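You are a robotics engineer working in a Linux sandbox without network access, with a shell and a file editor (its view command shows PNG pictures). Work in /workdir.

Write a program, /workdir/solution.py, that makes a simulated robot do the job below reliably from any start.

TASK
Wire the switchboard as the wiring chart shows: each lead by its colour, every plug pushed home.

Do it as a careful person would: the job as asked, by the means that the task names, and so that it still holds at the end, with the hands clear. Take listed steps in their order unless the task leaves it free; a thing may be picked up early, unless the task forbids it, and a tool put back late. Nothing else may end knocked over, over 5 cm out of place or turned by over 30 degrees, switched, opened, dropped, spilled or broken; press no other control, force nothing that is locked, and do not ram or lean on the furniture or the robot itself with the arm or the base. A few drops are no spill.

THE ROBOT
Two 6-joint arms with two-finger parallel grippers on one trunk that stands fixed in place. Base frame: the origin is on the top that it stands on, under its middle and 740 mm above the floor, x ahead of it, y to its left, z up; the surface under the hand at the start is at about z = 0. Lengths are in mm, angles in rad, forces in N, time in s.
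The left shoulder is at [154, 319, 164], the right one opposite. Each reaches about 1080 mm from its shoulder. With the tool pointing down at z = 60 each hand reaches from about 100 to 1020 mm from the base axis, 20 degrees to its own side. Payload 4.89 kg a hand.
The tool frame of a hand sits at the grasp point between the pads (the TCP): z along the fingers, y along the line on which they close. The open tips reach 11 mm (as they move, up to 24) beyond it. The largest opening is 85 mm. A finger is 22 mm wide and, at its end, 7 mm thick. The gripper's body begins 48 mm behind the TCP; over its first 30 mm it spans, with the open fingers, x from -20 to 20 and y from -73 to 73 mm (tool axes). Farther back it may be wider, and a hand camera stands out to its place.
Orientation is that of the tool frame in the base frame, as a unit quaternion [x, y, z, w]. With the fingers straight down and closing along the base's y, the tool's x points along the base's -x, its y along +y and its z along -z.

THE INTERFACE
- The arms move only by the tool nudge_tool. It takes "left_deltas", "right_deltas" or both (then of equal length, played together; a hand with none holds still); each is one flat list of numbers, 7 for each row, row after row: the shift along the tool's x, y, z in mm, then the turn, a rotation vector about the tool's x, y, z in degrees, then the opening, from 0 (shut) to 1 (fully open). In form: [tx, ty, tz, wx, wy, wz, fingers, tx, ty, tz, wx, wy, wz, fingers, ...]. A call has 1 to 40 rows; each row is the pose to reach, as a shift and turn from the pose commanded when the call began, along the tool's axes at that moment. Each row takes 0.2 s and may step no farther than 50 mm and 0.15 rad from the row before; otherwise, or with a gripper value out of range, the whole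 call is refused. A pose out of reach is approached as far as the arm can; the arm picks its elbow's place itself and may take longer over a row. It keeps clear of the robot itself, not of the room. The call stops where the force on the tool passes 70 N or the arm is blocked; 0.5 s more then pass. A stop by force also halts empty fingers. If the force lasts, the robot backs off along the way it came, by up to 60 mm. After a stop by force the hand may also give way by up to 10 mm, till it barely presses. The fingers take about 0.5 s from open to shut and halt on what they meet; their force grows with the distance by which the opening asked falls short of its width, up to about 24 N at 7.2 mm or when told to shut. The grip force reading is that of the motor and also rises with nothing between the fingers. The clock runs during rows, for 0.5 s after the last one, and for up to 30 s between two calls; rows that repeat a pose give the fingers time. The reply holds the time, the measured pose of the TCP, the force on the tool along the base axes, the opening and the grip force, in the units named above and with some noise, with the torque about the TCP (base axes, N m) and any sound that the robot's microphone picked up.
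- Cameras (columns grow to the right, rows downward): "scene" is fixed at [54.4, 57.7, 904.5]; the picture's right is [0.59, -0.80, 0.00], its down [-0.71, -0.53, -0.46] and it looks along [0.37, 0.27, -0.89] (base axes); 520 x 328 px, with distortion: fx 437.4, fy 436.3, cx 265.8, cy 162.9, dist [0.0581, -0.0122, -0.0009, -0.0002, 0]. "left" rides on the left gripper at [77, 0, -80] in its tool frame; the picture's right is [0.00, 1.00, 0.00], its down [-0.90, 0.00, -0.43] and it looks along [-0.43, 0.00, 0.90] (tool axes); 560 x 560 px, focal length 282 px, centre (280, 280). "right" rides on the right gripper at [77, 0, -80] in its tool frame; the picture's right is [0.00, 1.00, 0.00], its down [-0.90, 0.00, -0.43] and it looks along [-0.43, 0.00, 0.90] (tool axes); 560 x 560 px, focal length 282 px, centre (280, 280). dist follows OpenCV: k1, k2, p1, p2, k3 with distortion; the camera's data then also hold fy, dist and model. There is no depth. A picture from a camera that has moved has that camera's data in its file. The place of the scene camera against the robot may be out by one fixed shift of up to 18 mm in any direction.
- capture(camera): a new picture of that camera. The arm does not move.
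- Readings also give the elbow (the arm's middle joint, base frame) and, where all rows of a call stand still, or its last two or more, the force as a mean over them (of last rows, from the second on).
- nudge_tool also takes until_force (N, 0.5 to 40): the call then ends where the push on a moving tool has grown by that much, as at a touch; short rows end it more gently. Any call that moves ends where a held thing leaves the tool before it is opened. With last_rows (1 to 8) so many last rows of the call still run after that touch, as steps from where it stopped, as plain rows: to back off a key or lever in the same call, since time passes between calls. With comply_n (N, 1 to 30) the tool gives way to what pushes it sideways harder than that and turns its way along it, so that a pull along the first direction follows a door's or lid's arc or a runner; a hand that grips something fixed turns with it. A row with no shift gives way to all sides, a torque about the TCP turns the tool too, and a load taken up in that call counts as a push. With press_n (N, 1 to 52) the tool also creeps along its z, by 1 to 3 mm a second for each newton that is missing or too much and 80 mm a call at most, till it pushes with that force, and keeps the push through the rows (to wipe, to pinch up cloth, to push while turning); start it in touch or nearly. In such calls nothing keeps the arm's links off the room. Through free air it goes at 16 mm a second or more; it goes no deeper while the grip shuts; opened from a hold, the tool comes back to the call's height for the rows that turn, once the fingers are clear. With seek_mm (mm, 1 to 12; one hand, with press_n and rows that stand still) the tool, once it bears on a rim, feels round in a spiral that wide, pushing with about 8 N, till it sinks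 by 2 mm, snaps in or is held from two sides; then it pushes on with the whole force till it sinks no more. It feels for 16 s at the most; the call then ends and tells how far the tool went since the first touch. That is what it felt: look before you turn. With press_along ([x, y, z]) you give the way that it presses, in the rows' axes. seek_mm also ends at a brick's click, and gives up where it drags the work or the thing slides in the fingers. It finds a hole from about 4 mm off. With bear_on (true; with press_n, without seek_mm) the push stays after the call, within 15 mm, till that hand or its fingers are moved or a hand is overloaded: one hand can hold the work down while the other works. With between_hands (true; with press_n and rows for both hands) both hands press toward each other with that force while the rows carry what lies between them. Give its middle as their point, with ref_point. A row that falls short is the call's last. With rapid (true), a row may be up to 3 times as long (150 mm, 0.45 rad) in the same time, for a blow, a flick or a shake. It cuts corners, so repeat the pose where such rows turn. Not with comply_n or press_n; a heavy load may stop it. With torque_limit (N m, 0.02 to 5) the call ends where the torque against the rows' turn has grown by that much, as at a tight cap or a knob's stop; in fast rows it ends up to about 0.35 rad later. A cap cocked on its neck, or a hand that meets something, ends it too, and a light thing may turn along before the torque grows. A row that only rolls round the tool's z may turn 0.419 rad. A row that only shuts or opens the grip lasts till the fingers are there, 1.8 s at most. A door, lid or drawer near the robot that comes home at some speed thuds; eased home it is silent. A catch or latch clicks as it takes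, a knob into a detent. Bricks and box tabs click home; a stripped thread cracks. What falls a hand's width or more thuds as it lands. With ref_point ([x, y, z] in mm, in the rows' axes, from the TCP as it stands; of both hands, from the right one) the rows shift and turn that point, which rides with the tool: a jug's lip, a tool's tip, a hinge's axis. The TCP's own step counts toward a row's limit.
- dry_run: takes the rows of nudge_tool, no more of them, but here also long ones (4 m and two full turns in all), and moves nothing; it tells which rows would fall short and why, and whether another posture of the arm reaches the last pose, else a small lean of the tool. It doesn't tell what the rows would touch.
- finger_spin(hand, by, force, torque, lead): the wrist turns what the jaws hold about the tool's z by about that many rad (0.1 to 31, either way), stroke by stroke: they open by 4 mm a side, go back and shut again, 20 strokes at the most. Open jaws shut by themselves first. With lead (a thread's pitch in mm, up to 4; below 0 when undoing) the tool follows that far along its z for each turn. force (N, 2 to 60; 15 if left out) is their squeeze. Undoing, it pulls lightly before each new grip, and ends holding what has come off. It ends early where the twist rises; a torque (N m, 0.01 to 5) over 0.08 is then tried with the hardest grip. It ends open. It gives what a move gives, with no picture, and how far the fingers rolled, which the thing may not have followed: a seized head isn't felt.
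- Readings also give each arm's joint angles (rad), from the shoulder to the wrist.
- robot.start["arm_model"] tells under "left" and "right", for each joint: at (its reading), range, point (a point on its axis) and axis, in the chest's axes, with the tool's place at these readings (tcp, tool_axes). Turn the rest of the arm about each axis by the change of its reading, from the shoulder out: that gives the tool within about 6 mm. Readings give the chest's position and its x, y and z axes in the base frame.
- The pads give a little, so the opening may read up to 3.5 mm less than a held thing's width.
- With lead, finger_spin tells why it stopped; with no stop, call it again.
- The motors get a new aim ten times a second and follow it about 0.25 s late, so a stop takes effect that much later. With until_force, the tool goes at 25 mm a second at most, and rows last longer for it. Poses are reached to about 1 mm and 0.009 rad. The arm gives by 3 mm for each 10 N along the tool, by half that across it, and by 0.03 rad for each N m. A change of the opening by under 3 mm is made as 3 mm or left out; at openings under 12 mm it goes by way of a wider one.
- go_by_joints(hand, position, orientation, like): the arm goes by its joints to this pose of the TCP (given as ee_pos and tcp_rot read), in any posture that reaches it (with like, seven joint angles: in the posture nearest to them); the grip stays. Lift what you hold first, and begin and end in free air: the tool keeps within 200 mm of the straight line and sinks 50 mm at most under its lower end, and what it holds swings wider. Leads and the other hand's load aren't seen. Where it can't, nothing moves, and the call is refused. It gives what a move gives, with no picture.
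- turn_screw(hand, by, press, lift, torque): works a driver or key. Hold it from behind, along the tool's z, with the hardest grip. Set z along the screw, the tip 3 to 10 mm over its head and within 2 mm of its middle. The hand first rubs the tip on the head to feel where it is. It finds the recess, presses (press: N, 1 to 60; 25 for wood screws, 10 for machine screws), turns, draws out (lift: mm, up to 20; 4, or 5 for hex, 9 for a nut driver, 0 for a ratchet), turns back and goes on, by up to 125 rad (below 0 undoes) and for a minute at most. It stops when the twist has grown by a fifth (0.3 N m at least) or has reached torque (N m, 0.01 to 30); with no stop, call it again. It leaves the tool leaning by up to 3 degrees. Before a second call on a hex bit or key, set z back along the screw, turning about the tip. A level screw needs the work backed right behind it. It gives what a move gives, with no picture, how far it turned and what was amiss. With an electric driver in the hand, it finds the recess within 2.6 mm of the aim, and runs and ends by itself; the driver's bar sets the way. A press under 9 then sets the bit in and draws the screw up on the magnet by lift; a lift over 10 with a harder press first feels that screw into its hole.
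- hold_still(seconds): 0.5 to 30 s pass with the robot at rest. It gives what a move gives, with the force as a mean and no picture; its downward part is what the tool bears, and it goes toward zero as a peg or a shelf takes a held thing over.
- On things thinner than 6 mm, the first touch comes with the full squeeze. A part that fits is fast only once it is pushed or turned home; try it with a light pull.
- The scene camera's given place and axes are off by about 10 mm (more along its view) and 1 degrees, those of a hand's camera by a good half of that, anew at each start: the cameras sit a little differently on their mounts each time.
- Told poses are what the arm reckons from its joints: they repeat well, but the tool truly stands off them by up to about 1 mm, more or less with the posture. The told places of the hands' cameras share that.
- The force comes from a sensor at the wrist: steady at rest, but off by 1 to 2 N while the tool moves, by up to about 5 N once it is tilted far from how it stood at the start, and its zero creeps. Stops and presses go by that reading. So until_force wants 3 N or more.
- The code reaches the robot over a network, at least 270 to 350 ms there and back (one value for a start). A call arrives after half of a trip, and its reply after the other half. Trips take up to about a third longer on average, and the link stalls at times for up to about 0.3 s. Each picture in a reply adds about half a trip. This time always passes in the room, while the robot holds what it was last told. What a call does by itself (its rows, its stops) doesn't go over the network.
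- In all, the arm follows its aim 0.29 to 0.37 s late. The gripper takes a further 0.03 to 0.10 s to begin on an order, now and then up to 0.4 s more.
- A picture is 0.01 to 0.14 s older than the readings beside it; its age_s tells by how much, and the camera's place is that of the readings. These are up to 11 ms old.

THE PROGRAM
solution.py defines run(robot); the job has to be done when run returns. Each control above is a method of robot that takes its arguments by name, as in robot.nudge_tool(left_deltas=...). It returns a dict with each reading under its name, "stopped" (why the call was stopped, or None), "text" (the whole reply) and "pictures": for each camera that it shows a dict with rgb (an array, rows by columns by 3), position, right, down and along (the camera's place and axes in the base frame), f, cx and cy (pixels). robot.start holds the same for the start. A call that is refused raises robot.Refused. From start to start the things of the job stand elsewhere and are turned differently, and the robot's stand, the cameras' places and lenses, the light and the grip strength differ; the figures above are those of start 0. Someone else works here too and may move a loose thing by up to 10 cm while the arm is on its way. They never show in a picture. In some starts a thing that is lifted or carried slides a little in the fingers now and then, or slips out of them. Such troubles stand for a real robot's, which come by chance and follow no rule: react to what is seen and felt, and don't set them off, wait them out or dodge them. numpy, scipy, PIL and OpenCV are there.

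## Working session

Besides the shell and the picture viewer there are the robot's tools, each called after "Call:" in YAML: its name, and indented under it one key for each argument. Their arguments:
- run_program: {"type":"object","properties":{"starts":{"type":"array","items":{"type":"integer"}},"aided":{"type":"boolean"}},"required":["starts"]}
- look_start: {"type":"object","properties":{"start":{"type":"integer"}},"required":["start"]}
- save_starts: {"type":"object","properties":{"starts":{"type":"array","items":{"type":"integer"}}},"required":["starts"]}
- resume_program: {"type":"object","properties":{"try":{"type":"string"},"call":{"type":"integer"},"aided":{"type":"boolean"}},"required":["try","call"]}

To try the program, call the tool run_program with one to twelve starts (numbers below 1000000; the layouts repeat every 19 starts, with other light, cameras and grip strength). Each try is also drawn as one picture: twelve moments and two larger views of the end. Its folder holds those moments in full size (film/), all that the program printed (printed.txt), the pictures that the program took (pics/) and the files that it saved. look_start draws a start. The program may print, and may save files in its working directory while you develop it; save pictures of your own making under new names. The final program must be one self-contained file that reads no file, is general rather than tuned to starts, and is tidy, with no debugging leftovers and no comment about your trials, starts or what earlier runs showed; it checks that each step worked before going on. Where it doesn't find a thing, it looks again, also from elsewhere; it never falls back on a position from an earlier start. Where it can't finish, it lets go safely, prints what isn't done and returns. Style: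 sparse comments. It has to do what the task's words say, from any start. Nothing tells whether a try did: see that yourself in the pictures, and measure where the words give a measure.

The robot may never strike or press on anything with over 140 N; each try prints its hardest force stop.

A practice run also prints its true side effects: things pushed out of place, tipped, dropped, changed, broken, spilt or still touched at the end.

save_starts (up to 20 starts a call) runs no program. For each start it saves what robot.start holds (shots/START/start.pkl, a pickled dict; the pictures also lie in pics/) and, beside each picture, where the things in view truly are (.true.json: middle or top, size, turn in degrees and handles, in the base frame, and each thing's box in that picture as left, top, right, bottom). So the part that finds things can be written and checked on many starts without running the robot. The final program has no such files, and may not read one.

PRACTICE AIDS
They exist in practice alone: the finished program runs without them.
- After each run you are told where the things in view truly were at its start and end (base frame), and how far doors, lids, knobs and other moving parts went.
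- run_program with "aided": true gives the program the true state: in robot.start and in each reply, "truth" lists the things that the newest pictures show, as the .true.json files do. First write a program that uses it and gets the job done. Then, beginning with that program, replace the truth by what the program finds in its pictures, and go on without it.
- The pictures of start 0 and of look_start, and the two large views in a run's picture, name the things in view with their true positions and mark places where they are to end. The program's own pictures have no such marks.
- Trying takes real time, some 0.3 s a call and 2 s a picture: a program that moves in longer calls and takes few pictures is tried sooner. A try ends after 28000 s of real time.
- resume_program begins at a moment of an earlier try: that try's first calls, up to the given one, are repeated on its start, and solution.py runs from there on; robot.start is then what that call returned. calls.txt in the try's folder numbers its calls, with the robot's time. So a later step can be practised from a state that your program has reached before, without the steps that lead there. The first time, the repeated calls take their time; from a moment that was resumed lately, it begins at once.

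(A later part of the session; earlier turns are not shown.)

```bash
cd /workdir && cat dev/mk.sh && wc -l dev/p*.py dev/hooks.py && cat dev/p0_head.py dev/p1_vision.py
```

```text
#!/bin/bash
cd /workdir; cat dev/p0_head.py dev/p1_vision.py dev/p2_arm.py dev/p3_job.py ${1:+dev/hooks.py} > solution.py; python3 -m py_compile solution.py && wc -l solution.py
   71 dev/p0_head.py
  338 dev/p1_vision.py
  127 dev/p2_arm.py
  524 dev/p3_job.py
   79 dev/hooks.py
 1139 total
"""Wires the switchboard by its chart with the left hand. Lengths are in mm, angles in degrees."""
import itertools
from collections import Counter, namedtuple

import cv2
import numpy as np
from scipy import ndimage
from scipy.optimize import least_squares
from scipy.spatial.transform import Rotation

COLOURS = ("brown", "red", "yellow", "blue")
BARE, OTHER, HIDDEN = 4, 5, 6  # pixel classes beside the four colours
UP = np.array([0.0, 0.0, 1.0])

# Switchboard: its sockets along their row, from left to right, and heights over the table.
SOCKET_ROW = np.array([205.0, 155.0, 85.0, 35.0, -35.0, -85.0, -155.0, -205.0])
SOCKET_HEIGHT, MODULE_HEIGHT = 36.0, 66.0

# Plug, from the middle of its body toward the pin; the body, boot and start of the cord as (from, to, radius).
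BODY_HALF, BODY_RADIUS, PIN_TIP = 13.7, 6.2, 23.7
PLUG_PARTS = ((-13.7, 13.7, 6.4), (-21.3, -13.7, 3.5), (-30.0, -21.3, 2.3))

# Hand, in the tool frame.
FINGER_REACH, FINGER_HALF_WIDTH, FINGER_THICKNESS = 25.0, 11.0, 7.0
HAND_SECTIONS = ((-11, 11, 18, 24), (-11, 11, 24, 15), (-11, 11, 24, -15), (-19, 19, 45, -25), (-19, 19, 65, -70),
                 (-55, 97, 22, -85), (-37, 37, 42, -95))  # x from, x to, half width in y, z
ARM_RADIUS = 68.0

TRAVEL_HEIGHT, HANGING_HEIGHT = 95.0, 255.0
UNKNOWN_HEIGHT = 125.0  # allowed for whatever else stands on the table
CLUTTER_LIMIT = 30

Plug = namedtuple("Plug", "colour centre axis")
Grip = namedtuple("Grip", "back opening turn tilt roll")
Scene = namedtuple("Scene", "views seated proud loose")


class Trouble(Exception):
    """A step did not work out."""


def unit(v):
    return np.asarray(v, float) / np.linalg.norm(v)


def direction(heading):
    return np.array([np.cos(np.radians(heading)), np.sin(np.radians(heading)), 0.0])


def heading_of(v):
    return float(np.degrees(np.arctan2(v[1], v[0])))


def pitch_of(v):
    return float(np.degrees(np.arcsin(unit(v)[2])))


def orient(heading=0.0, tilt=0.0, roll=0.0):
    """Tool axes with the fingers down; tilt swings the wrist back, roll swings it to the right."""
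    turn = Rotation.from_euler("ZXY", [heading, roll, -tilt], degrees=True)
    return turn.as_matrix() @ np.diag([-1.0, 1.0, -1.0])


def lattice(*axes):
    return np.stack(np.meshgrid(*axes, indexing="ij"), axis=-1).astype(float)


def disc(diameter):
    return cv2.getStructuringElement(cv2.MORPH_ELLIPSE, (diameter, diameter))


def classify(rgb, white):
    """Each pixel's class, by its hue and saturation against the colour of the bare table."""
    x = (cv2.GaussianBlur(rgb.astype(np.float32), (0, 0), 0.8) + 3) / white
    total = x.sum(axis=2)
    u, v = (x[..., 0] - x[..., 1]) / total, (x[..., 1] - x[..., 2]) / total
    brown = (u > 0.05) & (v > 0.018) & (v > 0.15 * u) & (v < 0.7 * u)
    brown |= (total < 0.8) & (u > 0.19) & (u < 0.37) & (v > 0) & (v < 0.7 * u)  # shadows are reddish
    red = (u > 0.19) & (v > -0.1 * u) & (v <= 0.15 * u)
    yellow = (v > 0.12) & (v > 0.9 * u)
    blue = (v < -0.11) & (u < 0.12)
    bare = (u > -0.04) & (u < 0.11) & (np.abs(v) < 0.045) & (total > 0.9)
    return np.select([brown, red, yellow, blue, bare], range(5), OTHER).astype(np.uint8)


class View:
    """A hand camera's picture, with the told camera pose corrected by the mount's error."""

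    def __init__(self, picture, mount):
        self.picture = picture
        self.rgb = picture["rgb"]
        self.f = picture["f"]
        self.centre = np.array([picture["cx"], picture["cy"]]) - 0.5
        self.told_axes = np.stack([picture[k] for k in ("right", "down", "along")], axis=1)
        self.labels = None
        self.set_mount(mount)

    def set_mount(self, mount):
        self.position = np.array(self.picture["position"]) + self.told_axes @ mount[3:]
        self.axes = self.told_axes @ Rotation.from_rotvec(mount[:3], degrees=True).as_matrix()

    def set_labels(self, white, p, R, width):
        """Classifies the pixels; those where the hand may be in the way count as hidden."""
        self.labels = classify(self.rgb, white)
        reach = FINGER_REACH if width < 40 else 14.0
        gap = width / 2 - 1.5
        corners = [[FINGER_HALF_WIDTH + 1, -gap, reach], [FINGER_HALF_WIDTH + 1, gap, reach], [-40.0, 0.0, reach]]
        left, right, far = self.project(p + np.array(corners) @ R.T)
        columns = np.arange(self.labels.shape[1])
        between = (columns > left[0] + 2) & (columns < right[0] - 2)
        self.labels[int(min(left[1], right[1])):, ~between] = HIDDEN
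        self.labels[int(far[1]):] = HIDDEN

    def project(self, points):
        q = (np.asarray(points) - self.position) @ self.axes
        return self.centre + self.f * q[..., :2] / np.maximum(q[..., 2:], 1e-3)

    def on_level(self, pixels, z):
        n = (np.asarray(pixels, float) - self.centre) / self.f
        rays = np.concatenate([n, np.ones_like(n[..., :1])], axis=-1) @ self.axes.T
        return self.position + rays * (z - self.position[2]) / np.minimum(rays[..., 2:], -1e-3)

    def scale(self, point):
        """Pixels per mm at a point."""
        return self.f / max((point - self.position) @ self.axes[:, 2], 30.0)

    def sample(self, image, points, outside):
        pixels = np.rint(self.project(points)).astype(int)
        inside = np.all((pixels >= 0) & (pixels < image.shape[1::-1]), axis=-1)
        values = np.full(inside.shape + image.shape[2:], outside, image.dtype)
        values[inside] = image[pixels[inside][:, 1], pixels[inside][:, 0]]
        return values

    def labels_at(self, points):
        return self.sample(self.labels, points, HIDDEN)


def dark_dots(view):
    """Middles of the small, dark, filled ellipses in a picture."""
    grey = cv2.GaussianBlur(view.rgb.astype(np.float32).mean(axis=2), (0, 0), 0.6)
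    dark = 1 - grey / (cv2.morphologyEx(grey, cv2.MORPH_CLOSE, disc(21)) + 1)
    count, labels, stats, _ = cv2.connectedComponentsWithStats((dark > 0.3).astype(np.uint8))
    dots = []
    for i in range(1, count):
        x, y, w, h, area = stats[i]
        if not 8 <= area <= 300 or min(x, y) < 3 or x + w > grey.shape[1] - 3 or y + h > grey.shape[0] - 3:
            continue
        box = np.s_[y - 3:y + h + 3, x - 3:x + w + 3]
        blob = (labels[box] == i).astype(np.uint8)
        spread = np.linalg.eigvalsh(np.cov(np.nonzero(blob)) + np.eye(2) / 12)
        if area < 0.9 * 4 * np.pi * np.sqrt(spread.prod()) or spread[1] > 9 * spread[0]:
            continue
        row, column = ndimage.center_of_mass(np.clip(dark[box] - 0.12, 0, None) * cv2.dilate(blob, np.ones((3, 3))))
        dots.append((x - 3 + column, y - 3 + row))
    return np.array(dots).reshape(-1, 2)


def find_row(points, leftward, shortest, longest):
    """Indices of eight points that are spaced like the sockets, from left to right, or None."""
    shares = SOCKET_ROW / np.ptp(SOCKET_ROW)
    best, row = 0.02, None
        span = np.linalg.norm(a - b)
        if shortest < span < longest and (a - b) @ leftward > 0.7 * span:
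            gaps = np.linalg.norm(((a + b) / 2 + np.outer(shares, a - b))[:, None] - points, axis=2)
            if gaps.min(axis=1).max() / span < best:
                best, row = gaps.min(axis=1).max() / span, gaps.argmin(axis=1)
    return row


def find_sockets(view):
    points = view.on_level(dark_dots(view), SOCKET_HEIGHT)
    row = find_row(points, direction(90), 0.85 * np.ptp(SOCKET_ROW), 1.15 * np.ptp(SOCKET_ROW))
    return None if row is None else points[row]


def calibrate(views, sockets):
    """Fits the camera's mount and the row of sockets, as seen in the first view, to the dots in all views."""
    def row(x):
        return np.r_[x[6:8], SOCKET_HEIGHT] + np.outer(SOCKET_ROW, direction(x[8]))

    def errors(x):
        out = [x[:3] * 0.2, x[3:6] * 0.02]
        for view, seen, pixels in matches:
            view.set_mount(x[:6])
            out.append((view.project(row(x)[seen]) - pixels).ravel())
        return np.concatenate(out)

    views[0].set_mount(np.zeros(6))
    matches = [(views[0], np.arange(8), views[0].project(sockets))]
    x = least_squares(errors, np.r_[np.zeros(6), sockets.mean(axis=0)[:2], heading_of(sockets[0] - sockets[-1])]).x
    dots = [dark_dots(view) for view in views]
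    for gate in (24.0, 10.0, 4.0, 2.0, 1.5):
        matches = []
        for view, found in zip(views, dots):
            view.set_mount(x[:6])
            gaps = np.linalg.norm(view.project(row(x))[:, None] - found, axis=2)
            seen = np.flatnonzero(gaps.min(axis=1, initial=99.0) < gate)
            if len(seen):
                matches.append((view, seen, found[gaps[seen].argmin(axis=1)]))
        x = least_squares(errors, x, loss="cauchy", f_scale=gate / 3).x
    if sum(len(seen) for _, seen, _ in matches) < 25 or len(matches) < 5:
        raise Trouble("the sockets were not seen well enough")
    return x[:6], row(x)


def table_white(views, sockets):
    """The colour of the table in front of the sockets, where it is not in shadow."""
    back = np.cross(UP, unit(sockets[0] - sockets[-1]))
    points = np.concatenate([(np.linspace(sockets[0], sockets[-1], 40) + d * back) * [1, 1, 0]
                             for d in range(30, 250, 10)])
    pixels = np.concatenate([view.sample(view.rgb, points, 0) for view in views]) + 3.0
    pixels = pixels[pixels.min(axis=1) > 20]
    return np.median(pixels[pixels.sum(axis=1) >= np.median(pixels.sum(axis=1))], axis=0)


def read_chart(view):
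    """The colour of the dot at each of the chart's eight terminals, from left to right, or None."""
    labels = np.where(view.labels == HIDDEN, BARE, view.labels)
    dots, colours = [], []
    for k, colour in enumerate(COLOURS):
        depth = cv2.GaussianBlur(cv2.distanceTransform((labels == k).astype(np.uint8), cv2.DIST_L2, 5), (0, 0), 1.0)
        peaks = (depth == cv2.dilate(depth, disc(19))) & (depth > 2.0) & (depth < 9.0)
        for y, x in np.argwhere(peaks)[np.argsort(-depth[peaks])[:30]]:
            dots.append((x, y))
            colours.append(colour)
    row = find_row(np.array(dots, float), view.axes[1, :2], 150.0, 500.0)
    wiring = [] if row is None else [colours[i] for i in row]
    return wiring if Counter(wiring) == Counter(COLOURS * 2) else None


def outline_distance(view, plug, pixels):
    """How far pixels lie outside the plug's outline, in pixels."""
    side = unit(np.cross(plug.axis, view.position - plug.centre))
    angles = np.arange(12) * np.pi / 6
    ring = np.outer(np.cos(angles), side) + np.outer(np.sin(angles), np.cross(side, plug.axis))
    distance = np.full(len(pixels), np.inf)
    for start, end, radius in PLUG_PARTS:
        points = view.project(np.concatenate([plug.centre + s * plug.axis + radius * ring for s in (start, end)]))
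        hull = points[cv2.convexHull(points.astype(np.float32), returnPoints=False).ravel()]
        edges = np.roll(hull, -1, axis=0) - hull
        normals = edges[:, ::-1] * [1, -1] / (np.linalg.norm(edges, axis=1, keepdims=True) + 1e-9)
        distance = np.minimum(distance, (pixels @ normals.T - (hull * normals).sum(axis=1)).max(axis=1))
    return distance


def evidence(view, plug, margin, rear_only=False):
    """The pixels in and around a plug's outline that tell something, and whether each has its colour."""
    k, scale = COLOURS.index(plug.colour), view.scale(plug.centre)
    middle = view.project(plug.centre)
    low = np.maximum(middle - scale * (28 + margin), 0).astype(int)
    high = np.minimum(middle + scale * (28 + margin), view.labels.shape[::-1]).astype(int)
    pixels = lattice(np.arange(low[0], high[0]), np.arange(low[1], high[1])).reshape(-1, 2)
    labels = view.labels[pixels[:, 1].astype(int), pixels[:, 0].astype(int)]
    tail = view.project(plug.centre + (PLUG_PARTS[-1][0] + 4) * plug.axis)
    keep = np.isin(labels, (k, BARE, OTHER)) & ((pixels - tail) @ (middle - tail) > 0)
    if rear_only:
        keep &= (pixels - middle) @ (middle - tail) < 0
    keep[keep] = outline_distance(view, plug, pixels[keep]) < margin * scale
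    return pixels[keep], labels[keep] == k


def likeness(plug, views):
    """How well the views show a plug at this pose: the overlap of its outline with its colour, 0 to 1."""
    both = either = 0.0
    for view in views:
        pixels, coloured = evidence(view, plug, 4.0)
        inside = outline_distance(view, plug, pixels) < 0
        both += (inside & coloured).sum() / view.scale(plug.centre) ** 2
        either += (inside | coloured).sum() / view.scale(plug.centre) ** 2
    return both / max(either, 200.0)


def fit_plug(plug, views, slack, side=None, margins=(5.0, 2.5), rear_only=False):
    """Shifts and turns a plug till its outline fits the views.

    slack tells how far it may be off: along its axis, sideways, upward, in heading and in pitch.
    """
    side = unit(np.cross(UP, plug.axis)) if side is None else side
    frame = np.array([plug.axis, side, np.cross(plug.axis, side)])

    def moved(x):
        return Plug(plug.colour, plug.centre + x[:3] @ frame, unit(np.r_[1.0, np.radians(x[3:])] @ frame))

    def errors(x):
        out = [x / slack]
        for view, pixels, coloured in seen:
            softness = max(0.3 * margin * view.scale(plug.centre), 1.0)
            cover = 0.5 - 0.5 * np.tanh(outline_distance(view, moved(x), pixels) / softness)
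            out.append((cover - coloured) * np.sqrt(softness) * 0.8)
        return np.concatenate(out)

    x = np.zeros(5)
    for margin in margins:
        seen = [(view, *evidence(view, moved(x), margin, rear_only)) for view in views]
        seen = [s for s in seen if len(s[1]) > 40]
        x = least_squares(errors, x, x_scale=[1, 1, 1, 4, 4], ftol=1e-3, max_nfev=12).x
    return moved(x)


def plug_template(heading):
    """A plug from above at 2 mm a cell: plus on its body and cord, minus beside and ahead of them."""
    cells = lattice(np.arange(-31.5, 30.5), np.arange(-31.5, 30.5)) + 1
    s, t = cells @ direction(heading)[:2], np.abs(cells @ direction(heading + 90)[:2])
    areas = ((1.0, (np.abs(s) < 13) & (t < 5)), (-0.5, (np.abs(s) < 13) & (t > 8.5) & (t < 12.5)),
             (-0.25, (s > 18) & (s < 26) & (t < 6)), (0.25, (s > -28) & (s < -16) & (t < 2)),
             (-0.15, (s > -28) & (s < -19) & (t > 5.5) & (t < 9.5)))
    return sum(weight * area / area.sum() for weight, area in areas).reshape(31, 2, 31, 2).sum(axis=(1, 3))


def plug_guesses(view, cells, allowed, colour):
    """Places on the table's grid of 2 mm cells where one view shows something like a plug."""
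    labels = view.labels_at(cells + BODY_RADIUS * UP)
    image = np.where(labels == COLOURS.index(colour), 1.0, 0.3 * (labels < BARE))
    headings = np.arange(0, 360, 15)
    scores = np.array([cv2.filter2D(image, -1, plug_template(h)) for h in headings])
    best = scores.max(axis=0) * allowed
    peaks = (best == cv2.dilate(best, disc(9))) & (best > 0.72)
    return [Plug(colour, cells[i, j] + BODY_RADIUS * UP, direction(headings[scores[:, i, j].argmax()]))
            for i, j in np.argwhere(peaks)[np.argsort(-best[peaks])[:4]]]


def find_plugs(views, cells, allowed, colour, seated):
    """The loose plugs of one colour that the views show, the likeliest first."""
    found, explained = [], list(seated)
    for view in views:
        for guess in plug_guesses(view, cells, allowed, colour):
            pixel = view.project(guess.centre)
            if any(outline_distance(view, plug, pixel[None])[0] < 0 for plug in explained):
                continue
            options = [Plug(colour, view.on_level(pixel, z), way * guess.axis)
                       for z in (6, 13, 21, 30, 40) for way in (1, -1)]
            plug = max(options, key=lambda p: likeness(p, views) - 0.001 * p.centre[2])
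            plug = fit_plug(plug, views, np.array([5, 5, 2, 15, 5]))
            plug = max(plug, plug._replace(axis=-plug.axis), key=lambda p: likeness(p, views))
            found.append((likeness(plug, views), plug))
            if found[-1][0] > 0.75:
                explained.append(plug)
    plugs = []
    for score, plug in sorted(found, key=lambda item: -item[0]):
        if score > 0.7 and all(np.linalg.norm(plug.centre - other.centre) > 11 for other in plugs + seated):
            plugs.append(plug)
    return plugs[:2 - len(seated)]


def plug_in_socket(views, colour, socket, inward):
    """The plug that sticks in a socket, or None, and how far it stands out from home."""
    home = Plug(colour, socket - BODY_HALF * inward, inward)
    options = [home._replace(centre=home.centre - out * inward) for out in (0, 4, 8)]
    plug = max(options, key=lambda p: likeness(p, views))
    if likeness(plug, views) < 0.4:
        return None, None
    plug = fit_plug(plug, views, np.array([4, 0.5, 0.02, 2, 0.05]), rear_only=True)
    return (plug, (home.centre - plug.centre) @ inward) if likeness(plug, views) > 0.6 else (None, None)


def table_map(views, cells):
    """The cells of the open table top, on which at most leads lie."""
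    bare = np.any([view.labels_at(cells) == BARE for view in views], axis=0).astype(np.uint8)
    bare = cv2.morphologyEx(cv2.morphologyEx(bare, cv2.MORPH_OPEN, disc(3)), cv2.MORPH_CLOSE, disc(17))
    parts, _ = ndimage.label(bare)
    return parts == np.argmax(np.bincount(parts.ravel())[1:]) + 1


def clutter_around(views, plug, radius=BODY_RADIUS):
    """Points near a plug, or a piece of cord, that the views show to be taken by something else of the leads."""
    points = lattice(np.arange(-36, 37, 2), np.arange(-36, 37, 2), np.arange(2, 51, 4)).reshape(-1, 3)
    points[:, :2] += plug.centre[:2]
    taken, free = np.zeros(len(points), int), np.zeros(len(points), bool)
    for view in views:
        labels = view.labels_at(points)
        own = labels == COLOURS.index(plug.colour)
        own[own] = (outline_distance(view, plug, view.project(points[own]))
                    < (radius - BODY_RADIUS + 2) * view.scale(plug.centre))
        taken += (labels < BARE) & ~own
        free |= labels == BARE
    return points[~free & (taken >= np.where(points[:, 2] < 3, 1, 2))]


def cord_pieces(views, cells, plug):
    """Straight pieces of a plug's cord that lie on the table near it, pointing toward the plug."""
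    labels = np.array([view.labels_at(cells + 2 * UP) for view in views])
    shown = (labels == COLOURS.index(plug.colour)).sum(axis=0)
    points = cells[shown >= np.clip((labels != HIDDEN).sum(axis=0), 1, 2)] + 2 * UP
    distances = np.linalg.norm(points - plug.centre, axis=1)
    pieces = []
    for point in points[np.argsort(distances)][(np.sort(distances) > 38) & (np.sort(distances) < 130)]:
        near = points[np.linalg.norm(points - point, axis=1) < 12]
        if len(near) < 10 or any(np.linalg.norm(piece.centre - point) < 10 for piece in pieces):
            continue
        spread, axes = np.linalg.eigh(np.cov(near.T))
        if spread[1] < 3.5 and spread[2] > 30:
            way = np.sign(axes[:, 2] @ (plug.centre - point))
            pieces.append(Plug(plug.colour, near.mean(axis=0), way * axes[:, 2]))
    return pieces


def settled(plug):
    """A fitted plug with the small errors in height and pitch taken out that lying on the table rules out."""
    pitch = np.radians(pitch_of(plug.axis))
    if plug.centre[2] < 8.3 and abs(pitch) < 0.12:
        pitch /= 2.5
        height = BODY_RADIUS + BODY_HALF * abs(pitch)
    else:
        height = max(plug.centre[2], BODY_RADIUS)
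    axis = direction(heading_of(plug.axis)) * np.cos(pitch) + UP * np.sin(pitch)
    return Plug(plug.colour, np.r_[plug.centre[:2], height], axis)
```

```bash
cd /workdir && cat dev/p2_arm.py dev/hooks.py
```

```text
class Arm:
    """Moves one hand through poses given in the base frame."""

    def __init__(self, robot, side):
        self.robot, self.side = robot, side
        self.reading = robot.start
        self.model = robot.start["arm_model"][side]
        self.chest = np.array(robot.start["chest position"], float)
        self.opening = 85.0
        self.base = self.chest * UP + self.model["point"][0]
        self.wall = self.base[1] + 80 + ARM_RADIUS  # till the wall has been seen, keep close to the arm's base
        self.hub = self.p

    @property
    def p(self):
        return np.array(self.reading[self.side + "_ee_pos"], float)

    @property
    def R(self):
        return Rotation.from_quat(self.reading[self.side + "_tcp_rot"]).as_matrix()

    @property
    def force(self):
        return np.array(self.reading[self.side + "_contact_force"], float)

    @property
    def width(self):
        return self.reading[self.side + "_width"]

    def rows(self, poses):
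        p0, R0 = self.p, self.R
        rows = [[*(R0.T @ (p - p0)), *Rotation.from_matrix(R0.T @ R).as_rotvec(degrees=True), self.opening / 85.0]
                for p, R in poses]
        return {self.side + "_deltas": [float(v) for row in rows for v in row]}

    def nudge(self, poses, **options):
        self.reading = self.robot.nudge_tool(**self.rows(poses), **options)
        return self.reading

    def steps(self, path, step, turn=7.0, start=None):
        poses, (p0, R0) = [], start or (self.p, self.R)
        for p, R in path:
            w = Rotation.from_matrix(R0.T @ R).as_rotvec()
            n = int(np.ceil(max(np.linalg.norm(p - p0) / step, np.degrees(np.linalg.norm(w)) / turn, 1)))
            poses += [(p0 + (p - p0) * k / n, R0 @ Rotation.from_rotvec(w * k / n).as_matrix())
                      for k in range(1, n + 1)]
            p0, R0 = p, R
        return poses

    def follow(self, path, step=35.0):
        poses = self.steps(path, step)
        for k in range(0, len(poses), 40):
            reply = self.nudge(poses[k:k + 40])
            if reply["stopped"] or np.linalg.norm(self.p - poses[k:k + 40][-1][0]) > 8:
                raise Trouble(f"the hand did not get where it was sent ({reply['stopped']})")

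    def go(self, p, R=None, step=35.0):
        self.follow([(np.asarray(p, float), self.R if R is None else R)], step)

    def settle(self, p, R, tolerance=0.6):
        for _ in range(3):
            if np.linalg.norm(self.p - p) < tolerance:
                break
            self.go(p, R)

    def feel(self, p, R, force=3.5, step=1.5):
        """Goes toward a pose, slowly over the last 12 mm; tells whether something was touched on the way."""
        length = np.linalg.norm(p - self.p)
        near = (p + (self.p - p) * min(12 / max(length, 1), 1), R)
        poses = self.steps([near], max(4.0, length / 25)) + self.steps([(p, R)], step, start=near)
        return bool(self.nudge(poses, until_force=force)["stopped"])

    def press(self, along, force, **options):
        """Pushes along a direction; tells whether a snap was heard."""
        poses = [(self.p, self.R)] * (3 if options else 8)
        return "snap" in self.nudge(poses, press_n=force, press_along=(self.R.T @ along).tolist(), **options)["text"]

    def set_fingers(self, opening):
        self.opening = opening
        self.nudge([(self.p, self.R)] * (1 if opening == 0 else 3))

    def posture(self, p, R, q):
        """The joint angles near q for a tool pose, and a point on each joint's axis."""
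        m = self.model
        for _ in range(40):
            turn, shift, points, axes = np.eye(3), self.chest, [], []
            turns = Rotation.from_rotvec(np.array(m["axis"]) * (q - m["at"])[:, None]).as_matrix()
            for point, axis, own in zip(np.array(m["point"]), m["axis"], turns):
                points.append(turn @ point + shift)
                axes.append(turn @ axis)
                turn, shift = turn @ own, shift + turn @ (point - own @ point)
            tcp, points, axes = turn @ m["tcp"] + shift, np.array(points), np.array(axes)
            twist = Rotation.from_matrix(R @ (turn @ np.array(m["tool_axes"]).T).T).as_rotvec()
            error = np.r_[p - tcp, 300 * twist]
            if np.linalg.norm(error) < 1.0:
                return q, points
            J = np.hstack([np.cross(axes, tcp - points), 300 * axes]).T * (np.ptp(m["range"], axis=1) > 0)
            dq = np.linalg.solve(J.T @ J + 25 * np.eye(len(q)), J.T @ error)
            q = q + dq / max(1.0, np.abs(dq).max() / 0.4)
        return None, None

    def can_follow(self, path):
        """Whether a path is in reach, with the elbow and the wrist off the wall on the left."""
        q = np.array(self.reading[self.side + "_joint angles"], float)
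        low, high = np.array(self.model["range"]).T
        limit = max(self.wall - ARM_RADIUS, self.posture(self.p, self.R, q)[1][3:5, 1].max() + 1)
        for p, R in self.steps(path, 50.0, 30.0):
            q, points = self.posture(p, R, q)
            if q is None or np.any((q < low - 1e-3) | (q > high + 1e-3)) or points[3:5, 1].max() > limit:
                return False
        return "every row is in reach" in self.robot.dry_run(**self.rows(self.steps(path, 200.0, 90.0)))["text"]

    def route(self, path):
        """A way into a path that starts at travelling height: straight, or by the middle of the work."""
        hub = np.r_[self.hub[:2], max(self.p[2], path[0][0][2])]
        for lead_in in [[]] + [[(hub, orient(h))] for h in (0, 90, -90)]:
            if self.can_follow(lead_in + path):
                return lead_in + path
        return None

    def travel(self, p, R, step=35.0):
        path = self.route([(np.asarray(p, float), R)])
        if path is None:
            raise Trouble("the hand has no clear way")
        self.follow(path, step)




# ---- development logging only ----
import pickle, traceback, time as _time
_log=[]; _out=open('out.txt','w'); _truth=[None]
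np.set_printoptions(suppress=True,precision=1,linewidth=200)
def _p(*a): print(*a,file=_out,flush=True)
def _s(x):
    if isinstance(x,Plug):
        if np.linalg.norm(x.centre)<90: return 'held(%.1f,%.1f,t%.0f)'%(x.centre[0],x.centre[2],tilt_of(x))
        return '%s(%.0f,%.0f,%.0f h%.0f p%.0f)'%(x.colour[:2],*x.centre,heading_of(x.axis),pitch_of(x.axis))
    if isinstance(x,Scene): return ''
    if isinstance(x,Grip): return 'G'+str(tuple(x))
    if isinstance(x,(list,tuple)): return '['+' '.join(_s(y) for y in x)+']'
    if isinstance(x,np.ndarray): return '' if x.ndim>1 else str(x)
    if isinstance(x,float): return '%.1f'%x
    return str(x)
_stack=[]
def _wrap(cls,name,extra=None):
    f=getattr(cls,name)
    def g(self,*a,**k):
        arm=getattr(self,'arm',self); _stack.append(name)
        if name in('wire','park','push_again','move_by_cord','lay_aside','insert','hang','recover'): _p(' '*len(_stack)+'>',name,_s(a),'t%.0f'%arm.reading['time'])
        try: r=f(self,*a,**k)
        except Exception as e:
            if not getattr(e,'_seen',0): e._seen=1; _p('!!',name,repr(e)[:200],arm.p,arm.width)
            raise
        finally: _stack.pop()
        if extra: _p(' '*len(_stack)+' ',name,extra(self,a,k,r))
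        return r
    setattr(cls,name,g)
def _true_held(self):
    if not _truth[0]: return ''
    arm=self.arm; best=None
    for t in _truth[0]:
        if t['name'].endswith(' plug'):
            p=np.radians(t['tilt']-90); a=direction(t['yaw']+90)*np.cos(p)+UP*np.sin(p); h=Plug('',arm.R.T@(np.array(t['centre'])-0.4*a-arm.p),arm.R.T@a)
            if best is None or np.linalg.norm(h.centre-[0,0,19])<np.linalg.norm(best.centre-[0,0,19]): best=h
    return 'TRUE '+_s(best) if best and np.linalg.norm(best.centre)<90 else 'TRUE none'
for _n in 'wire park push_again move_by_cord lay_aside insert hang recover pick advance leave_plug put_down'.split(): _wrap(Job,_n)
_wrap(Job,'read_scene',lambda s,a,k,r:'%d views in%s proud%s %s'%(len(r.views),''.join(map(str,sorted(r.seated))),sorted(r.proud),_s(r.loose)))
_wrap(Job,'plan_grip',lambda s,a,k,r:_s(a[0])+' '+_s(r))
_wrap(Job,'check_hold',lambda s,a,k,r:_s(a[0])+'->'+_s(r)+' '+_true_held(s)+' w%.1f'%s.arm.width)
_wrap(Job,'close_on',lambda s,a,k,r:'%s w%.1f F%s'%(s.arm.p-a[0],s.arm.width,s.arm.force))
_wrap(Job,'free_spot',lambda s,a,k,r:_s(r))
_wrap(Job,'map_table',lambda s,a,k,r:'wall %.0f mount %s sockets %s %s'%(s.arm.wall,s.mount,s.sockets[0],s.sockets[7]))
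_wrap(Arm,'press',lambda s,a,k,r:'%s %s %s %s F%s'%(a[1],k or '','SNAP' if r else 'none',s.p,s.force))
_nudge=Arm.nudge
def _n2(self,poses,**o):
    r=_nudge(self,poses,**o)
    for l in r['text'].split('\n'):
        if l.startswith('heard') and 'snap' not in l: _p('!! ',l,self.p,_stack[-1:])
    if r['stopped'] and not o: _p('!! stopped',r['stopped'][:90],self.p,_stack[-1:])
    return r
Arm.nudge=_n2
_pis=plug_in_socket
def plug_in_socket(views,*a):
    r=_pis(views,*a)
    if len(views)==1 or (r[1] or 0)>1.2: _p('    out',len(views),a[0],_s(r[1]))
    return r
class _Robot:
    def __init__(s,r): s.r=r; s.start=r.start; s.Refused=r.Refused; s.job=None
    def __getattr__(s,n): return getattr(s.r,n)
    def capture(s,**k):
        r=s.r.capture(**k); _truth[0]=r.get('truth'); a=s.job.arm; pic=dict(r['pictures']['left'])
        _log.append(dict(tag=_stack[-1] if _stack else 'look',pic=pic,truth=_truth[0],p=a.p,R=a.R,width=a.width,mount=s.job.mount.copy(),white=s.job.white,time=a.reading['time'],stack=list(_stack)))
        return r
for _n in 'survey find_board find_wiring'.split(): _wrap(Job,_n)
_init=Job.__init__
def _i2(self,robot): _init(self,robot); robot.job=self
Job.__init__=_i2
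_run=run
def run(robot):
    r=_Robot(robot); t0=_time.process_time()
    try: _run(r)
    finally:
        _p('END cpu %.0f'%(_time.process_time()-t0),r.job.undone)
        for e in _log: e['pic']['rgb']=cv2.imencode('.png',e['pic']['rgb'])[1]
        pickle.dump(_log,open('log.pkl','wb'))
```

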